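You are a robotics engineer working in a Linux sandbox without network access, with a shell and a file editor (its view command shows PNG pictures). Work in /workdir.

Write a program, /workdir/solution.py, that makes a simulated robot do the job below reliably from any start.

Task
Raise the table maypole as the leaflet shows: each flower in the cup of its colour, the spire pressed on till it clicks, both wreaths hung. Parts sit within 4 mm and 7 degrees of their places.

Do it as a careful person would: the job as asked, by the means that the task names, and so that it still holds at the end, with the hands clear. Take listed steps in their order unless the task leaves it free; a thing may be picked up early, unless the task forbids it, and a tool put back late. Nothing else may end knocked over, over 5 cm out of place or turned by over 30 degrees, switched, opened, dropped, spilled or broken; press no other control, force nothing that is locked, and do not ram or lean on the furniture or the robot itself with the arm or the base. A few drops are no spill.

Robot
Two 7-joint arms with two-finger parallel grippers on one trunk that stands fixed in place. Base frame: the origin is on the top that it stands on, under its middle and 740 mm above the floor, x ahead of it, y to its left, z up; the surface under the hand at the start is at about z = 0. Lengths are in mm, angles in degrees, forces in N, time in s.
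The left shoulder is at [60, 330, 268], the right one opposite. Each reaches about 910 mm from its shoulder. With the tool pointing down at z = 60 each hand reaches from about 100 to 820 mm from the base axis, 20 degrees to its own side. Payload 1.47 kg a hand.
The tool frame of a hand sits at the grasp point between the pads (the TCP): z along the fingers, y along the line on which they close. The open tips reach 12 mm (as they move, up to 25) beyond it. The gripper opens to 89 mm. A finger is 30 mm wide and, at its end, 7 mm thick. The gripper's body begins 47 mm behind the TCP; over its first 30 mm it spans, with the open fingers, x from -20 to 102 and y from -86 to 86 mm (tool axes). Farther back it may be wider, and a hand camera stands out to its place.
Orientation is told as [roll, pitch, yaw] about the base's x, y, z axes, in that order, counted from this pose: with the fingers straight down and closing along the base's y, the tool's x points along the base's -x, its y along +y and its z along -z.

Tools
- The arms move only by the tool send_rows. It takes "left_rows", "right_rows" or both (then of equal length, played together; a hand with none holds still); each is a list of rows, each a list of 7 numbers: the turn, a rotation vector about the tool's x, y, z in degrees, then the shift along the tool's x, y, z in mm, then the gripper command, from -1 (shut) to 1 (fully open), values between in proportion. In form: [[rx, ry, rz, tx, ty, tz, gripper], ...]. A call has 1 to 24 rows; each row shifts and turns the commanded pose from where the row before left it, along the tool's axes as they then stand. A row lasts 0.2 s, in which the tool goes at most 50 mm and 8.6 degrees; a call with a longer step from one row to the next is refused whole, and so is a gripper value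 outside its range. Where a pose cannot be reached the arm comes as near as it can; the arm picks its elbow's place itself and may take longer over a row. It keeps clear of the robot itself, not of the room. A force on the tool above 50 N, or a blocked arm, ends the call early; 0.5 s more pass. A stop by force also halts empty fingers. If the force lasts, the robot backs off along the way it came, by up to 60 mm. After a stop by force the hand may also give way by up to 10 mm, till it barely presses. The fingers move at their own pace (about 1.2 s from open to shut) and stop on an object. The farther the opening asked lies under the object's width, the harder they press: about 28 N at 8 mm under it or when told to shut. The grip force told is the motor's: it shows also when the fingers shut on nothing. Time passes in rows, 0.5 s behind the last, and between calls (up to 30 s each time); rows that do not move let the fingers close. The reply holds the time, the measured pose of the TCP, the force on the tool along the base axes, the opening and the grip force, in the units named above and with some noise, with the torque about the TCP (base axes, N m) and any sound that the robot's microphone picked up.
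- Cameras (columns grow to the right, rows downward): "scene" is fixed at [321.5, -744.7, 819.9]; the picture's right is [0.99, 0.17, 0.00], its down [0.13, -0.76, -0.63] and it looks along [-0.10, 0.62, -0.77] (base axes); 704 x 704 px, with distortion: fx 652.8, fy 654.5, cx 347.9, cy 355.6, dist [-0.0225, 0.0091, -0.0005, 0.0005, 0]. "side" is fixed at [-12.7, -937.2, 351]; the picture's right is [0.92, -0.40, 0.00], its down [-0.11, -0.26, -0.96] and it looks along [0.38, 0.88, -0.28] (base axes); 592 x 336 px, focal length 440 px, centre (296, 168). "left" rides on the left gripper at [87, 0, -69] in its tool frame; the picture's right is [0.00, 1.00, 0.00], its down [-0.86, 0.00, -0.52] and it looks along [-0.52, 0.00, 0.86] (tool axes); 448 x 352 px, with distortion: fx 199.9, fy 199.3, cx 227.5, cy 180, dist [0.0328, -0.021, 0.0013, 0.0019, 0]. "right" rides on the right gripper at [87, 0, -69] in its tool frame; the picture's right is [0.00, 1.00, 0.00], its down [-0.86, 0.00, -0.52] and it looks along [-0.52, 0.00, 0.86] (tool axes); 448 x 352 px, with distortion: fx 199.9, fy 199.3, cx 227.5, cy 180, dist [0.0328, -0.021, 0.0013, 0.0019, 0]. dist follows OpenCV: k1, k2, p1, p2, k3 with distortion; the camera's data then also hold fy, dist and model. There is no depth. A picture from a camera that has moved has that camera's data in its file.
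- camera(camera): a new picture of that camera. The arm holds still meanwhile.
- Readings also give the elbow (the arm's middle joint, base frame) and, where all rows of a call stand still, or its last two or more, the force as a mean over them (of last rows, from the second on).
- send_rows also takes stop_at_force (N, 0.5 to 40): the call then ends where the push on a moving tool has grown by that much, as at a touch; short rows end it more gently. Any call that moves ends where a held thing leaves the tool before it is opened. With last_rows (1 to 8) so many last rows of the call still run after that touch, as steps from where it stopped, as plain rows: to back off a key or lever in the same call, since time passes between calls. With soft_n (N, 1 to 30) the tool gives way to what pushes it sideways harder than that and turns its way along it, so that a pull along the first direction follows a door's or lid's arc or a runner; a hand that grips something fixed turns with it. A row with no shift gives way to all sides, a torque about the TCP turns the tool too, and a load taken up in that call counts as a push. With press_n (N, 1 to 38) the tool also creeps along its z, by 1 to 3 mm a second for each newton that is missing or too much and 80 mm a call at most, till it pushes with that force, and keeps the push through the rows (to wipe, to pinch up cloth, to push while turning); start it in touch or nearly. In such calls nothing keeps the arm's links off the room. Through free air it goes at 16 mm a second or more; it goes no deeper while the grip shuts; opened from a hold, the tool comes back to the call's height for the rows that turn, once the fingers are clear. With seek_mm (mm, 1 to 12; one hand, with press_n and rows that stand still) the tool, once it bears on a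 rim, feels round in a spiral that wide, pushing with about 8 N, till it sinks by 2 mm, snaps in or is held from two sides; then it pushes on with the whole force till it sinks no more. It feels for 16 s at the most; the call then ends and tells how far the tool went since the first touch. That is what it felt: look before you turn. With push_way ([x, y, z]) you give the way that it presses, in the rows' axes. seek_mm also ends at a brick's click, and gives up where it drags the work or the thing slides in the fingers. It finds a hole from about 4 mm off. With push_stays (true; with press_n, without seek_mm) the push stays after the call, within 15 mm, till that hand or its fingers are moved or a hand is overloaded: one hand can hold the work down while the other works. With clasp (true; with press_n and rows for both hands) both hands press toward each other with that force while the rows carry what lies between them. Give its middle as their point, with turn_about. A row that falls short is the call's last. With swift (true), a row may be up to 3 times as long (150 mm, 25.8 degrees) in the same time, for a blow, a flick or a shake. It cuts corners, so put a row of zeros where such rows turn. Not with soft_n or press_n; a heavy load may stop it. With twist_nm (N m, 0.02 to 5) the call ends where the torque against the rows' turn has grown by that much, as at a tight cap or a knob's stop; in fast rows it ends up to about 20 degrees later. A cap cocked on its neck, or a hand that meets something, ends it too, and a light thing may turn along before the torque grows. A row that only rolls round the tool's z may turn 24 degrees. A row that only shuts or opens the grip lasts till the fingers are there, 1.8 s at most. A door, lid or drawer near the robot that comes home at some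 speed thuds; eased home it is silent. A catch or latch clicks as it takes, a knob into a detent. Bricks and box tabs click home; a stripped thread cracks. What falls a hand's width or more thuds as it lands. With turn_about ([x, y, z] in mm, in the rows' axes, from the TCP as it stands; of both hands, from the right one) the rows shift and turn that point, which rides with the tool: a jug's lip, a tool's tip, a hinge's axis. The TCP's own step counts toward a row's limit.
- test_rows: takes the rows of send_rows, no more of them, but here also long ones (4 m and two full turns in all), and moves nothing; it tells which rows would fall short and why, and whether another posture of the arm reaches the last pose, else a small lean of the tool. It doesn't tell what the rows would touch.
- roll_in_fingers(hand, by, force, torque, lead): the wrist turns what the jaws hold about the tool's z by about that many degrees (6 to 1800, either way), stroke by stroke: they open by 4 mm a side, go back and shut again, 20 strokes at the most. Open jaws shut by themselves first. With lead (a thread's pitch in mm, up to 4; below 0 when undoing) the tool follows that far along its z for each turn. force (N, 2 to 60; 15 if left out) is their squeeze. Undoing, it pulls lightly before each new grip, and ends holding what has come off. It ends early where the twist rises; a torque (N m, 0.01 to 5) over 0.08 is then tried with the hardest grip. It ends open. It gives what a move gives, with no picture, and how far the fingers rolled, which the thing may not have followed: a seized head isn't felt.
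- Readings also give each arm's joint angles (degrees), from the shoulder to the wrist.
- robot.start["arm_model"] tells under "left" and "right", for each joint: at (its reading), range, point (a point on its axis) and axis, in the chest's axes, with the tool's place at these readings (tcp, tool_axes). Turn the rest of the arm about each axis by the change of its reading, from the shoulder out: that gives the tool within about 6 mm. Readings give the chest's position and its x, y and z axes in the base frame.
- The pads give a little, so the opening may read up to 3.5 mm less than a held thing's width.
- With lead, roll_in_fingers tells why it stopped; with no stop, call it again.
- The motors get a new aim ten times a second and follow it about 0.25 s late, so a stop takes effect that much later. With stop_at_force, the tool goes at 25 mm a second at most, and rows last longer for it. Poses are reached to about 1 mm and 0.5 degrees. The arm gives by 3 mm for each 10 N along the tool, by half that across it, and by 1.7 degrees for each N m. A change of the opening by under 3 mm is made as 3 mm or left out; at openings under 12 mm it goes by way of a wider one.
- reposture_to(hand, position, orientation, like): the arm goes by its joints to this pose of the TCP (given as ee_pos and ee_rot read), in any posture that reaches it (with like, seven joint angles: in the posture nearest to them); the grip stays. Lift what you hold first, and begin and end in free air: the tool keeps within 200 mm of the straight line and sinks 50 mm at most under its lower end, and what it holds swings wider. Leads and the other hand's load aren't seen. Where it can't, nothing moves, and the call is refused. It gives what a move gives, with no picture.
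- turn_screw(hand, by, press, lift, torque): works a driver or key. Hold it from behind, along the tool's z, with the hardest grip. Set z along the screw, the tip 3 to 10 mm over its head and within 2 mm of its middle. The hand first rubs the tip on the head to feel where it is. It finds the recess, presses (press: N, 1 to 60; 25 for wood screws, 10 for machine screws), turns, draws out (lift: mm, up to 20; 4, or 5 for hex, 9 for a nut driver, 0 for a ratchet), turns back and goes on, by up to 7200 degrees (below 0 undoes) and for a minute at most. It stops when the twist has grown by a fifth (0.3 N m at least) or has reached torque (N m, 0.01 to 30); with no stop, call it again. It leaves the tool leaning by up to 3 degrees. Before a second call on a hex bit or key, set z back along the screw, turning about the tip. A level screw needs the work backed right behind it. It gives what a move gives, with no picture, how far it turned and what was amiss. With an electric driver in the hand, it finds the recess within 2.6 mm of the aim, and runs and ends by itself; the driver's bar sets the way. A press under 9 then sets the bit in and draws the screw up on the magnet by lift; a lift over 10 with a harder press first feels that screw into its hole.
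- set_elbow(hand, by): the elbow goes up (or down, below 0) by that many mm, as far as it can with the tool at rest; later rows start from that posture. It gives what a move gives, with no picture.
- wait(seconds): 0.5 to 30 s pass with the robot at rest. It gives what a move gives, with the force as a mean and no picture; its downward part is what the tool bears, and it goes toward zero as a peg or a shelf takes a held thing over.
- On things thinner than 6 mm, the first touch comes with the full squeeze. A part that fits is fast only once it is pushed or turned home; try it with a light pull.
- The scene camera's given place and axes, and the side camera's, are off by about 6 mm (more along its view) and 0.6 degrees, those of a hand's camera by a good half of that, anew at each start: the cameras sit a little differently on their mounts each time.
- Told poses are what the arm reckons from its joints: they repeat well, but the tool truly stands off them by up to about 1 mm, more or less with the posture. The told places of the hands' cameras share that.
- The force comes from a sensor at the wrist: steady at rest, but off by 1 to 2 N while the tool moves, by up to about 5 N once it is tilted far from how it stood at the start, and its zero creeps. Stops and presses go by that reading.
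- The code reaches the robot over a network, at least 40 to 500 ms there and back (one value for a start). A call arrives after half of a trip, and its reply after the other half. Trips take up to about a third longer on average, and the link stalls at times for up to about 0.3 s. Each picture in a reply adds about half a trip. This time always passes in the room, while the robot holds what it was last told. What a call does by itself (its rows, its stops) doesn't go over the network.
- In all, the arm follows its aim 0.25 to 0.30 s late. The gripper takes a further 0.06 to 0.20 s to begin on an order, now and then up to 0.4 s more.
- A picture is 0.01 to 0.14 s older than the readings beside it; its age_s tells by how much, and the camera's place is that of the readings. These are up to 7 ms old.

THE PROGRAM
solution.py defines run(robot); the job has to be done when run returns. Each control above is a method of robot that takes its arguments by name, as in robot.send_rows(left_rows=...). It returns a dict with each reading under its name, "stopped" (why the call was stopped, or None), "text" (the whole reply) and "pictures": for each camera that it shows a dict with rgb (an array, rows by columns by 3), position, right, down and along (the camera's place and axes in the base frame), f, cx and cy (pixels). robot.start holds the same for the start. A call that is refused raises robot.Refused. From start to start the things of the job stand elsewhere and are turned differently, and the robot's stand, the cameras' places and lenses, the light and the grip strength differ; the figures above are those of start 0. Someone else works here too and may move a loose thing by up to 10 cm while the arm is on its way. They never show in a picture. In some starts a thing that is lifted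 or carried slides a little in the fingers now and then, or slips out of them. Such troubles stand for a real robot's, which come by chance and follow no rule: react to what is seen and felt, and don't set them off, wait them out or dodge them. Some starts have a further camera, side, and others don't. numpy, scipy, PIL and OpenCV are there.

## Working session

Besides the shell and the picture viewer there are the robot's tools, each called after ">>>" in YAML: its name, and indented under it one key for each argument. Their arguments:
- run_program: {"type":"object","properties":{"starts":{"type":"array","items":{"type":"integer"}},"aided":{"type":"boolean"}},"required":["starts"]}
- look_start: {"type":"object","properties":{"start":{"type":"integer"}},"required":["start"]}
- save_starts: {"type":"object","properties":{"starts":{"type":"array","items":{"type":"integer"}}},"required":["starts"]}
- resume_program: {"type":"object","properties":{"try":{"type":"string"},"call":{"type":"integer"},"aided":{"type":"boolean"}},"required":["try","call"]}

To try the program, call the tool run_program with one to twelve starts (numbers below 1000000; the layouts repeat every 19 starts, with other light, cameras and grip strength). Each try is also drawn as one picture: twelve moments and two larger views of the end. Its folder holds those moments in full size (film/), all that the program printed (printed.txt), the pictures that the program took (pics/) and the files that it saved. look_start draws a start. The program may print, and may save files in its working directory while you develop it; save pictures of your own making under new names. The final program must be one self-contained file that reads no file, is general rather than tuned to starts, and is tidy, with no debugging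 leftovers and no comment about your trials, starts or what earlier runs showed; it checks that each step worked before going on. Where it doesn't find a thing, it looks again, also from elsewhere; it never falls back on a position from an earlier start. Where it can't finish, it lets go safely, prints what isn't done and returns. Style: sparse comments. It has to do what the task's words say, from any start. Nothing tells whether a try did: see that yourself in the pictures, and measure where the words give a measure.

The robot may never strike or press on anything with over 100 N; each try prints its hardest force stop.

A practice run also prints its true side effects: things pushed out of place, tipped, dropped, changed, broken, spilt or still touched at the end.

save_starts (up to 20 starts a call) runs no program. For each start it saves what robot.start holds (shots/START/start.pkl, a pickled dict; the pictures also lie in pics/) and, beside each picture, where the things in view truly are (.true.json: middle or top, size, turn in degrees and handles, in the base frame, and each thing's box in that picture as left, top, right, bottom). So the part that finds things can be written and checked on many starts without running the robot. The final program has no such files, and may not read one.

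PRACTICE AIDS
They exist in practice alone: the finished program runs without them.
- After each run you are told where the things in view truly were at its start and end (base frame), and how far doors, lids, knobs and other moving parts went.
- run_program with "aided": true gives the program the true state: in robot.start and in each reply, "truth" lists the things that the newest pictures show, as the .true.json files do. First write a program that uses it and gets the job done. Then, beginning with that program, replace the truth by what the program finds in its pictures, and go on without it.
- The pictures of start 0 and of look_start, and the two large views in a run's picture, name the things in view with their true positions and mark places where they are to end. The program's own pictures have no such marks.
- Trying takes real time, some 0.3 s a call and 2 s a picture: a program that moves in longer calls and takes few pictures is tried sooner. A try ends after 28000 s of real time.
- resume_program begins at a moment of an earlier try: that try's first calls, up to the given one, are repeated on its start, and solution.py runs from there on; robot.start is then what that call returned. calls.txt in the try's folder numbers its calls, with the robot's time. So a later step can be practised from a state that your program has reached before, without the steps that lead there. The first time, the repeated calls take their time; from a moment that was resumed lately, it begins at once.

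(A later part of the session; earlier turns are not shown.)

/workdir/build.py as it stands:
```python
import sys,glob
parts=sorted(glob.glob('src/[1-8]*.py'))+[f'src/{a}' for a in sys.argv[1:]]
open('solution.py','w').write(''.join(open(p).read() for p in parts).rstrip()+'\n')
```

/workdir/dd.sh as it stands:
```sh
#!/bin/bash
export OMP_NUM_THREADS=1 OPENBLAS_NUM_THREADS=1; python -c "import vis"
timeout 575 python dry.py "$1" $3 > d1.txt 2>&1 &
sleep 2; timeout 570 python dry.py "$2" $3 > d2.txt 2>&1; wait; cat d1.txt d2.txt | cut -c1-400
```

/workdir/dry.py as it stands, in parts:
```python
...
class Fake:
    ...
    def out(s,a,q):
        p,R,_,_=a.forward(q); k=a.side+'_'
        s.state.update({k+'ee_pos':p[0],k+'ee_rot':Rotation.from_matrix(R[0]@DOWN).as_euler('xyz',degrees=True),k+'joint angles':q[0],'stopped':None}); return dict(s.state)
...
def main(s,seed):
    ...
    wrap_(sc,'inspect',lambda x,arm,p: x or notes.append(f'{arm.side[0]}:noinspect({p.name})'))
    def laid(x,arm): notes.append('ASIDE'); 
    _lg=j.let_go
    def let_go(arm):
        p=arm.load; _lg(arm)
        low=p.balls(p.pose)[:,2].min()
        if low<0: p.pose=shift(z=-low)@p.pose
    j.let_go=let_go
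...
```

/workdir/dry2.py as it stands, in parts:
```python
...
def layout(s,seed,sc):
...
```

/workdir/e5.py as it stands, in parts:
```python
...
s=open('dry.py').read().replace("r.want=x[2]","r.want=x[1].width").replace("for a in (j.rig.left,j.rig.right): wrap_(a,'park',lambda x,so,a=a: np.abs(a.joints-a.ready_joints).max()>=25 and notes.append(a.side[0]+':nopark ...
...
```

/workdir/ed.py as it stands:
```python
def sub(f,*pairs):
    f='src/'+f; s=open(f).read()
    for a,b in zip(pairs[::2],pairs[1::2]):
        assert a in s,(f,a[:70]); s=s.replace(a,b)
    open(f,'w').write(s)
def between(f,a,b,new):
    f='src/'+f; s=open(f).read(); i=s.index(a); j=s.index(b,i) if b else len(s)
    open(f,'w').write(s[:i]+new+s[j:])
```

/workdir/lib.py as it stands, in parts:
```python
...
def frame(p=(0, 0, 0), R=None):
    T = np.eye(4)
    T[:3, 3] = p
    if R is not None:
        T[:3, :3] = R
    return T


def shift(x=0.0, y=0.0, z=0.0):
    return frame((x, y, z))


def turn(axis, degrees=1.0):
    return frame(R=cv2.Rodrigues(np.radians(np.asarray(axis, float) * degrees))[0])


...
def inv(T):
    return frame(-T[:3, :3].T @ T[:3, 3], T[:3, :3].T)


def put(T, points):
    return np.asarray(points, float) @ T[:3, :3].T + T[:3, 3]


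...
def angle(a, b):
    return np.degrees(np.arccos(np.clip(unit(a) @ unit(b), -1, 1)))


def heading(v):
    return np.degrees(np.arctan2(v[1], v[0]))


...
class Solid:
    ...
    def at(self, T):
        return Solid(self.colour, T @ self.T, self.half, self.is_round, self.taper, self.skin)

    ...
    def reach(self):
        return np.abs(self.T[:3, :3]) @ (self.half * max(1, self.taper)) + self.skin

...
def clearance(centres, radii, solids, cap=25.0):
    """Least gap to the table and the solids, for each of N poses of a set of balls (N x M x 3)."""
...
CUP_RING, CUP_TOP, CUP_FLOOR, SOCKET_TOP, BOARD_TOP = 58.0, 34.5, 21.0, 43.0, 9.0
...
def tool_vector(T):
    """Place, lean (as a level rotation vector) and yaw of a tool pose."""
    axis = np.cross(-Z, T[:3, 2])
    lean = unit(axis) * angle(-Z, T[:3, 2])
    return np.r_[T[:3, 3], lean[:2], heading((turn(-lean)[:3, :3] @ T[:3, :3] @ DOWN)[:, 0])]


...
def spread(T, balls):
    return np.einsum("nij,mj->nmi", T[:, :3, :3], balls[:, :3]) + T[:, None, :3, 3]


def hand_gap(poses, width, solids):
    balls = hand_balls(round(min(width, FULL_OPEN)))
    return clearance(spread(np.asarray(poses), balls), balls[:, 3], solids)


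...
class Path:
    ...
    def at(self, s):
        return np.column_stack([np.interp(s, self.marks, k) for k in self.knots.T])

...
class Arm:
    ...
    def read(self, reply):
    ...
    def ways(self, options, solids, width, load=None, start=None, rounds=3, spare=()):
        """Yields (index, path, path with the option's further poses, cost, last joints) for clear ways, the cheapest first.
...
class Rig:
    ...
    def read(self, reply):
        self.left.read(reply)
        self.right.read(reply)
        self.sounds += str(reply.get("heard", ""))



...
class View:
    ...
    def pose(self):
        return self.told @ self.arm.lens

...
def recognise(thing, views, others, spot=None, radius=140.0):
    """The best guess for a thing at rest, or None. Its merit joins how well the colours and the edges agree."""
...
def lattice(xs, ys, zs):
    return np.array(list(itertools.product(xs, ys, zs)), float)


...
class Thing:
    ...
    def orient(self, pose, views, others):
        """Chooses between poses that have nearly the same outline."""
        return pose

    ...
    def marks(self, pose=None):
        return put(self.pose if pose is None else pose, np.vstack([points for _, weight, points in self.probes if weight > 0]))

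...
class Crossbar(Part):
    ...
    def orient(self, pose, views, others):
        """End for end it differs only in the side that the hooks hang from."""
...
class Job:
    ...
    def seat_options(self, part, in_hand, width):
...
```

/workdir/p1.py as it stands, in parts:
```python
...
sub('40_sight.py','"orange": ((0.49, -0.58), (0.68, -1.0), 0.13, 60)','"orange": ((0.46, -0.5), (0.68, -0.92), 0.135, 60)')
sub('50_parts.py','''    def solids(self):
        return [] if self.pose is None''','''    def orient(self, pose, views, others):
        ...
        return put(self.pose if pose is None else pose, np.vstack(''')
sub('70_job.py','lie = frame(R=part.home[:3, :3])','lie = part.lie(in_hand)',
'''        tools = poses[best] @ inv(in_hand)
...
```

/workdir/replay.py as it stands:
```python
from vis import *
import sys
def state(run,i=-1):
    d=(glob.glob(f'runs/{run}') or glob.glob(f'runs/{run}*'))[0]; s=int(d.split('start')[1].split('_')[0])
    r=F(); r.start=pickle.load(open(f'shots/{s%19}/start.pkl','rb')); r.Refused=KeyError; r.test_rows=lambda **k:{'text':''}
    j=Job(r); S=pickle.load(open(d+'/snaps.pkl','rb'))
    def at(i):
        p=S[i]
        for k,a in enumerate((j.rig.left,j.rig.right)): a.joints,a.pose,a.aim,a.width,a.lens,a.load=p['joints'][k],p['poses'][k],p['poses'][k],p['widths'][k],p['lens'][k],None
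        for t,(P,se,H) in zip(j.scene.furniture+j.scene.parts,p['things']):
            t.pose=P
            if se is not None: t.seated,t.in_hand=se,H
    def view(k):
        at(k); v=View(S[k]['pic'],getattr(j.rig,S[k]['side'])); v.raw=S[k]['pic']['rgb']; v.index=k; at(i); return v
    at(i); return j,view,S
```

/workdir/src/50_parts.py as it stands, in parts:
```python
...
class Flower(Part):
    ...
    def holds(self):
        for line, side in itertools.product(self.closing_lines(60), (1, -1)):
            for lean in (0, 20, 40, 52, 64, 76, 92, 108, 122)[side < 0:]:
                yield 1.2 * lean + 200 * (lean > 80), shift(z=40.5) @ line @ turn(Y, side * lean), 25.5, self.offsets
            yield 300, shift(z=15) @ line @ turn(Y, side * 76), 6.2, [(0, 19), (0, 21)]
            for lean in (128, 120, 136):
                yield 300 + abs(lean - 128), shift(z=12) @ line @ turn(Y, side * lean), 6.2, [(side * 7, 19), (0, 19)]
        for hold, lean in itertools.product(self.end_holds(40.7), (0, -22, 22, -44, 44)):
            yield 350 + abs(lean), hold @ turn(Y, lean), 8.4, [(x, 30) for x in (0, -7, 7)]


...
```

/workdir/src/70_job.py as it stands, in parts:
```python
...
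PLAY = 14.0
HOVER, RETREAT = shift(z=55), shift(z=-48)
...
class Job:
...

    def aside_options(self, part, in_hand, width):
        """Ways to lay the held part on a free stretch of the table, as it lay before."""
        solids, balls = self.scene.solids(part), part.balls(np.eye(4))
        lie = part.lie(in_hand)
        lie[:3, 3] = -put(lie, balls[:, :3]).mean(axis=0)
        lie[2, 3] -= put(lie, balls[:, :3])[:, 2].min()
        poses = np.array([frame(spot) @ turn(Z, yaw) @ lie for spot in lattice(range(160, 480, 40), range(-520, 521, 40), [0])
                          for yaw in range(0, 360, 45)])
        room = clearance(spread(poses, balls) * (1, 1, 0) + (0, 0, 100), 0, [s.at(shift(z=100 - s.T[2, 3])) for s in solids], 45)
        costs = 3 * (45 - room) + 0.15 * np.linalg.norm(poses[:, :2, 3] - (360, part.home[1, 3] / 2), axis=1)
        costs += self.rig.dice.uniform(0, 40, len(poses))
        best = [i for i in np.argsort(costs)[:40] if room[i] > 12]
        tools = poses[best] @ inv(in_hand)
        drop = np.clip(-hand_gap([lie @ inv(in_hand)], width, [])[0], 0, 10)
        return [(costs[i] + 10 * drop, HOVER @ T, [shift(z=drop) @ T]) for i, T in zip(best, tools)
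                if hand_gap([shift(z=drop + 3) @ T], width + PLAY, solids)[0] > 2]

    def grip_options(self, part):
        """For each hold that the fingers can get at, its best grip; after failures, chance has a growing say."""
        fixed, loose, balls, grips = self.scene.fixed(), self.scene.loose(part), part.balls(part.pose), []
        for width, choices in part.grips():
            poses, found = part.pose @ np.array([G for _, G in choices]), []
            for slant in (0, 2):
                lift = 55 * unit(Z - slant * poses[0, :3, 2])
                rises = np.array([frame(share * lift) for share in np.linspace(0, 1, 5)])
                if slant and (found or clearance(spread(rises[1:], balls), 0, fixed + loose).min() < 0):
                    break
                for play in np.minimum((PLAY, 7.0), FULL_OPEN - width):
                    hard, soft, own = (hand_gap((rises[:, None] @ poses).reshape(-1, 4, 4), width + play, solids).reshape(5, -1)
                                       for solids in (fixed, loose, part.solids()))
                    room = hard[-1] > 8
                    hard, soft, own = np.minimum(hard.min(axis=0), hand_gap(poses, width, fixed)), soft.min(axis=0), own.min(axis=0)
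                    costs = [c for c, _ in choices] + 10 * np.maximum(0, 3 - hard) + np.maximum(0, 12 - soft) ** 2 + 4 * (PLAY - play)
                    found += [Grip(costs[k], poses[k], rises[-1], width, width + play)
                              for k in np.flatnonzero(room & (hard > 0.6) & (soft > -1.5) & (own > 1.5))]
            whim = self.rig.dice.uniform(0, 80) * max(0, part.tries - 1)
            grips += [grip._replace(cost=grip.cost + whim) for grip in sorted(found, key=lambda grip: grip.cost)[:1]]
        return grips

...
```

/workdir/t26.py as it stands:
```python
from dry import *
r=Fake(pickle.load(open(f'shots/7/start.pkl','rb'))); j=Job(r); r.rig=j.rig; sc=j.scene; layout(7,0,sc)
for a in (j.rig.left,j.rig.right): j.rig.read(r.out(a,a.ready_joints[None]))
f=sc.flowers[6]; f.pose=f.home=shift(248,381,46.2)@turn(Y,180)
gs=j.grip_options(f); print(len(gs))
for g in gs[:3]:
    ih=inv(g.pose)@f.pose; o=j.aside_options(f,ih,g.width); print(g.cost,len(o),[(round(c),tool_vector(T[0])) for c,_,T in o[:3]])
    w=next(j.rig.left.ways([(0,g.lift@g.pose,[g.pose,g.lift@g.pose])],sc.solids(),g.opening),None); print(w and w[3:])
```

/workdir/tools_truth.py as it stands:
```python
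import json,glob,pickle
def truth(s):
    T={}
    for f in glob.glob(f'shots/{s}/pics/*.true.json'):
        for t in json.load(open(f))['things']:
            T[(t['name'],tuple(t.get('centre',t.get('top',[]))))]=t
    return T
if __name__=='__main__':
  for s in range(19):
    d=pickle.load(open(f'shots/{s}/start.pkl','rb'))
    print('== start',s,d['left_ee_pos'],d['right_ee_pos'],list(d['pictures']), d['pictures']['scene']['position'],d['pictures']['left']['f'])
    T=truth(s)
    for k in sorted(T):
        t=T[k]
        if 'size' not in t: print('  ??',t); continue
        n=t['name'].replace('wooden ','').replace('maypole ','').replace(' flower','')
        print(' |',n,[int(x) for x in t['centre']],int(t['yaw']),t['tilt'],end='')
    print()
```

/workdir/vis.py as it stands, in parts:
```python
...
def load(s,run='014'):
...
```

```bash
cd /workdir && export OMP_NUM_THREADS=1 && python - <<'E'
from ed import *
sub('50_parts.py','[(side * 7, 19), (0, 19)]','[(-side * 7, 19)]')
E
python t26.py | cut -c1-200; (timeout 500 python dry2.py i "range(500,504)" > d1.txt 2>&1 &  sleep 3; timeout 500 python dry2.py i "range(504,508)" > d2.txt 2>&1; wait; cat d1.txt d2.txt | cut -c1-250)
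```

```text
18
308.0026211135972 25 [(69, array([227., -13.,  25., -42.,  42.,  45.])), (70, array([307., 413.,  25.,  42.,  42., -45.])), (72, array([387., 413.,  25.,  42.,  42., -45.]))]
(np.float64(120.34687621130197), array([-58., -12.,   9., 157.,  29.,  73.,  21.]))
300.0 0 []
(np.float64(193.0821601447723), array([-28., -76.,  94., 169.,  36.,  68.,  92.]))
353.67470183654507 20 [(106, array([136., 144.,  31., -31., -31., -45.])), (108, array([160., 154.,  31., -44.,   0., -90.])), (109, array([160.,  46.,  31.,  44.,  -0.,  90.]))]
(np.float64(196.46260953865917), array([-28., -89., 104., 164.,  43.,  77.,  88.]))
red flower [189. 226.  17.] off 148 6 500 17s 52 l:nogrip(red flower)x2 r:nogrip(red flower)x2 ASIDE
pink flower [248. 381.  17.] off -62 7 501 18s 51 l:nogrip(pink flower)x2 r:nogrip(pink flower)x2 ASIDE
white flower [475.  93.  26.] on 168 8 502 21s 48 l:nogrip(white flower)x2 r:nogrip(white flower)x2 ASIDE
yellow flower [429.  94.  26.] on -175 9 503 75s 98 l:nogrip(yellow flower)x12 r:nogrip(yellow flower)x12 ASIDEx3 TROUBLE no way to take the yellow flowerx3 FAILED
white flower [504. 218.  26.] on -102 10 504 19s 47 l:nogrip(white flower)x2 r:nogrip(white flower)x2 ASIDE
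orange flower [447. 130.  26.] on 0 11 505 20s 47 l:nogrip(orange flower)x2 r:nogrip(orange flower)x2 ASIDE
yellow flower [260. 100.  26.] on 169 12 506 18s 47 l:nogrip(yellow flower)x2 r:nogrip(yellow flower)x2 ASIDE
blue flower [309. 207.  26.] on 179 13 507 52s 87 l:nogrip(blue flower)x8 r:nogrip(blue flower)x7 ASIDEx2 TROUBLE no way to take the blue flower r:nopark
```

```bash
cd /workdir && export OMP_NUM_THREADS=1 && sed -i "s/def laid(x,arm): notes.append('ASIDE'); /def laid(x,arm): notes.append('ASIDE%s%s'%(np.round(arm.pose[:3,3]),[(round(heading(p.pose[:3,2])),round(angle(p.pose[:3,2],Z))) for p in sc.parts if p.home is not None and not p.seated]))/" dry.py; (timeout 500 python dry2.py i "[503]" > d1.txt 2>&1 &  sleep 3; timeout 500 python dry2.py i "[507]" > d2.txt 2>&1; wait; cat d1.txt d2.txt | cut -c1-450)
```

```text
yellow flower [429.  94.  26.] on -175 9 503 75s 98 l:nogrip(yellow flower)x12 r:nogrip(yellow flower)x12 ASIDE[240.  40.  39.][(180, 76)] TROUBLE no way to take the yellow flowerx3 ASIDE[158.  -0.  72.][(180, 76)]x2 FAILED
blue flower [309. 207.  26.] on 179 13 507 52s 87 l:nogrip(blue flower)x8 r:nogrip(blue flower)x7 ASIDE[216. 144.  39.][(135, 76)] TROUBLE no way to take the blue flower ASIDE[172. 148.  79.][(135, 76)] r:nopark
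```

```bash
cd /workdir && export OMP_NUM_THREADS=1 && python - <<'E'
from ed import *
between('70_job.py','    def aside_options(','    def grip_options(','''    def aside_options(self, part, in_hand, width):
        """Ways to lay the held part on a free stretch of the table or the flower board, not too near the trunk."""
        solids, board, balls = self.scene.solids(part), self.scene.flower_board, part.balls(np.eye(4))
        lie = part.lie(in_hand)
        lie[:3, 3] = -put(lie, balls[:, :3]).mean(axis=0)
        lie[2, 3] -= put(lie, balls[:, :3])[:, 2].min()
        spots = np.vstack([lattice(range(160, 480, 40), range(-520, 521, 40), [0]),
                           put(board.pose, lattice(range(-80, 81, 40), (30, 65, 100), [BOARD_TOP]))])
        poses = np.array([frame(spot) @ turn(Z, yaw) @ lie for spot in spots for yaw in range(0, 360, 45)])
        shadows, heights = spread(poses, balls) * (1, 1, 0) + (0, 0, 100), np.repeat(spots[:, 2], 8)
        room = np.empty(len(poses))
        for z in (0, BOARD_TOP):
            taller = [s.at(shift(z=100 - s.T[2, 3])) for s in solids if s.T[2, 3] + s.reach[2] > z + 1]
            room[np.abs(heights - z) < 1] = clearance(shadows[np.abs(heights - z) < 1], 0, taller, 45)
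        costs = 3 * (45 - room) + 0.15 * np.linalg.norm(poses[:, :2, 3] - (360, part.home[1, 3] / 2), axis=1)
        costs += np.maximum(0, 300 - poses[:, 0, 3] - 100 * poses[:, 0, 2]) + self.rig.dice.uniform(0, 60, len(poses))
        best = [i for i in np.argsort(costs)[:40] if room[i] > 12]
        drop = np.clip(-hand_gap([lie @ inv(in_hand)], width, [])[0], 0, 10)
        return [(costs[i] + 10 * drop, HOVER @ T, [shift(z=drop) @ T]) for i, T in zip(best, poses[best] @ inv(in_hand))
                if hand_gap([shift(z=drop + 3) @ T], width + PLAY, solids)[0] > 2]

''')
E
(timeout 550 python dry2.py i "[503,507]+list(range(508,516))" > d1.txt 2>&1 &  sleep 3; timeout 550 python dry2.py f "range(520,545)" > d2.txt 2>&1; wait; cat d1.txt d2.txt | sed 's/[lr]:nogrip([a-z ]*)x[12] //g' | cut -c1-200)
```

```text
yellow flower [429.  94.  26.] on -175 9 503 21s 48 ASIDE[476. 291.  48.][(-135, 76)]
blue flower [309. 207.  26.] on 179 13 507 20s 47 ASIDE[455. 275.  48.][(-90, 76)]
orange flower [510. 292.  26.] on 55 14 508 22s 48 ASIDE[476. 211.  48.][(-135, 76)]
yellow flower [285. -48.  17.] off -139 15 509 24s 50 ASIDE[ 160. -160.   39.][(0, 76)]
purple flower [377. 292.  26.] on 149 16 510 20s 50 ASIDE[440. 120.  39.][(-90, 76)]
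pink flower [ 58. 156.  17.] off -39 17 511 17s 52 ASIDE[400. -27.  56.][(90, 76)]
blue flower [318. 117.  26.] on 84 18 512 23s 47 ASIDE[502. 212.  48.][(180, 76)]
yellow flower [363. 215.  26.] on 146 0 513 20s 48 ASIDE[416. 456.  39.][(-135, 76)]
purple flower [293. -31.  17.] off 146 1 514 23s 52 ASIDE[355.  28.  65.][(90, 76)]
purple flower [350. -21.  17.] off -21 2 515 24s 47 ASIDE[454.  52.  48.][(90, 76)]
yellow flower [382. 157.  20.] on 105 7 520 18s 48 ASIDE[489. 120.  88.][(105, 76)]
blue flower [430.   2.  20.] on 22 8 521 4s 23 
yellow flower [459. 104.  20.] on 79 9 522 4s 25 
blue flower [244. 172.  20.] on 2 10 523 4s 24 
white flower [497. 383.  20.] on -112 11 524 3s 23 
purple flower [312. 120.  20.] on 32 12 525 4s 24 
red flower [118.  81.  11.] off -36 13 526 3s 23 
pink flower [164. 425.  11.] off -170 14 527 17s 51 ASIDE[386. 490.  76.][(145, 76)]
white flower [517. 132.  20.] on 62 15 528 3s 25 
blue flower [192. 195.  20.] on -134 16 529 3s 25 
yellow flower [370. 218.  20.] on 90 17 530 4s 23 
red flower [99. 82. 11.] off -75 18 531 3s 23 
orange flower [479. 161.  20.] on -38 0 532 9s 28 l:nogrip(orange flower)x2
purple flower [297.  95.  20.] on 118 1 533 4s 26 
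purple flower [439.  74.  20.] on 79 2 534 4s 24 
blue flower [254. 131.  20.] on 11 3 535 4s 23 
pink flower [171. 437.  11.] off -59 4 536 3s 24 
blue flower [382.  53.  20.] on 56 5 537 5s 23 
white flower [415. 360.  20.] on 1 6 538 4s 23 
blue flower [415. 217.  20.] on -50 7 539 4s 23 
yellow flower [388.  72.  20.] on -91 8 540 4s 23 
yellow flower [442. 101.  20.] on -159 9 541 4s 23 
pink flower [309. 352.  11.] off -68 10 542 4s 27 
orange flower [434. 137.  20.] on 160 11 543 3s 24 
blue flower [235. 237.  20.] on 150 12 544 60s 90 l:nogrip(blue flower)x8 r:nogrip(blue flower)x8 ASIDE[434. 227.  88.][(150, 76)] TROUBLE no way to take the blue flowerx2 ASIDE[418. 236.  82.][(150, 
```

```bash
cd /workdir && export OMP_NUM_THREADS=1 && cat > t26.py <<'E'
import sys; sys.argv=['x','f']
from dry2 import *
r=Fake(pickle.load(open(f'shots/12/start.pkl','rb'))); j=Job(r); r.rig=j.rig; sc=j.scene; layout(12,544,sc); print(sc.foot.pose[:3,3])
for a in (j.rig.left,j.rig.right): j.rig.read(r.out(a,a.ready_joints[None]))
f=dry.P; f.pose=f.home=shift(434-235,227-237)@f.pose
gs=j.grip_options(f); print(len(gs))
for g in gs:
  if g.width>20:
    ih=inv(g.pose)@f.pose; o=j.seat_options(f,ih,g.width); out=[]
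    for a in (j.rig.left,j.rig.right):
        ws=list(itertools.islice(a.ways([(0,g.lift@g.pose,[g.pose,g.lift@g.pose])],sc.solids(),g.opening),6))
        out.append([(round(w[4][6]),next((round(x[3]) for x in a.ways(o,sc.solids(f),g.width,f.balls(ih),(g.lift@g.pose,w[4]),1)),None)) for w in ws[:2]])
    print(round(g.cost),tool_vector(g.pose),round(angle(ih[2,:3],-Z)),len(o),out)
E
python t26.py | cut -c1-200
```

```text
blue flower [235. 237.  20.] on 150 [399. -52.   0.]
24
76 [423. 233.  41. -18. -31. -30.] 40 4 [[(83, 170), (79, 157)], [(-59, 112), (-59, 113)]]
91 [417. 237.  42. -12. -21. -30.] 52 5 [[(101, 207), (101, 202)], [(-64, 141), (-61, 145)]]
98 [422. 234.  39.  -6. -10. -30.] 64 4 [[(117, None), (113, 286)], [(-70, 177), (-68, 178)]]
102 [425. 232.  37.  -0.   0. -30.] 76 2 [[(130, None), (131, None)], [(-78, None), (-78, None)]]
333 [429. 230.  41.   8.  14. -30.] 92 0 [[(142, None), (136, None)], [(-91, None), (-89, None)]]
358 [426. 232.  41.  16.  28. -30.] 108 0 [[(141, None), (146, None)], [(-102, None), (-98, None)]]
523 [433. 227.  45.  23.  40. -30.] 122 0 [[(120, None), (123, None)], [(-108, None), (-105, None)]]
48 [419. 236.  38. -28. -48. 150.] 20 5 [[], [(122, 99), (122, 98)]]
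76 [423. 233.  41. -18. -31. 150.] 40 3 [[(-117, 136), (-118, 134)], [(121, 113), (122, 114)]]
91 [417. 237.  42. -12. -21. 150.] 52 4 [[(-64, 151), (-65, 153)], [(117, 156), (76, 172)]]
98 [422. 234.  39.  -6. -10. 150.] 64 0 [[(-39, None), (-38, None)], [(110, None), (72, None)]]
102 [425. 232.  37.   0.  -0. 150.] 76 0 [[(-20, None), (-20, None)], [(103, None), (104, None)]]
333 [429. 230.  41.   8.  14. 150.] 92 0 [[(-6, None), (-6, None)], [(90, None), (91, None)]]
```

```bash
cd /workdir && export OMP_NUM_THREADS=1 && sed -i "s/if low<0: p.pose=shift(z=-low)@p.pose/floor=9*np.all(np.abs(put(inv(sc.flower_board.pose),p.middle())[:2])<(145,160))\n        if low<floor: p.pose=shift(z=floor-low)@p.pose/" dry.py && cat > t27.py <<'E'
from replay import *
def t(run,i,ks,get,spot=None):
    j,view,S=state(run,i); p=get(j.scene); vs=[view(k) for k in ks]
    g=recognise(p,vs,j.scene.solids(p),spot,220); P=p.orient(g.pose,vs,j.scene.solids(p)); print(run,p.name,round(g.merit,2),round(g.match,2),p.marks(P).mean(0),round(angle(P[:3,2],Z)),round(heading(P[:3,0])))
t('019_start3',46,(44,45,46),lambda s:s.flowers[3],np.array([58,91,0]))
t('019_start10',19,range(20),lambda s:s.flowers[5])
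t('019_start2',92,(90,91,92),lambda s:s.bar,np.array([300,-425,0]))
for s in (0,1,2,3,4,5,6,8,9): t(f'019_start{s}',20,range(20),lambda s:s.flowers[5])
E
python t27.py; ./dd.sh "[1,2,3,6]" "[10,11,12,13]" 0
```

```text
019_start3 red flower 0.59 0.86 [129.67  69.54  15.78] 179 120
019_start10 orange flower 0.3 0.59 [491.75 333.4   28.6 ] 1 144
019_start2 crossbar 0.65 0.86 [ 302.61 -424.68   54.96] 1 -91
019_start0 orange flower 0.42 0.66 [476.69 211.68  37.97] 1 -110
019_start1 orange flower 0.56 0.86 [314.5  195.62  38.64] 1 -76
019_start2 orange flower 0.51 0.78 [387.47 237.61  38.65] 1 -178
019_start3 orange flower 0.5 0.81 [353.67 281.64  30.29] 9 38
019_start4 orange flower 0.46 0.7 [497.45 225.8   38.45] 1 -22
019_start5 orange flower 0.48 0.77 [461.76 280.22  37.1 ] 1 73
019_start6 orange flower 0.53 0.81 [466.14 195.35  38.25] 2 -95
019_start8 orange flower 0.55 0.83 [429.99 210.98  38.39] 2 81
019_start9 orange flower 0.48 0.74 [490.25 189.97  38.41] 2 -171
1 0 45s 300 
2 0 42s 294 
3 0 49s 296 l:nogrip(pink flower)
6 0 44s 293 
10 0 47s 295 
11 0 46s 295 
12 0 45s 297 
13 0 43s 296 
```

```bash
cd /workdir && python build.py 95_log.py
```

```text
(no output)
```

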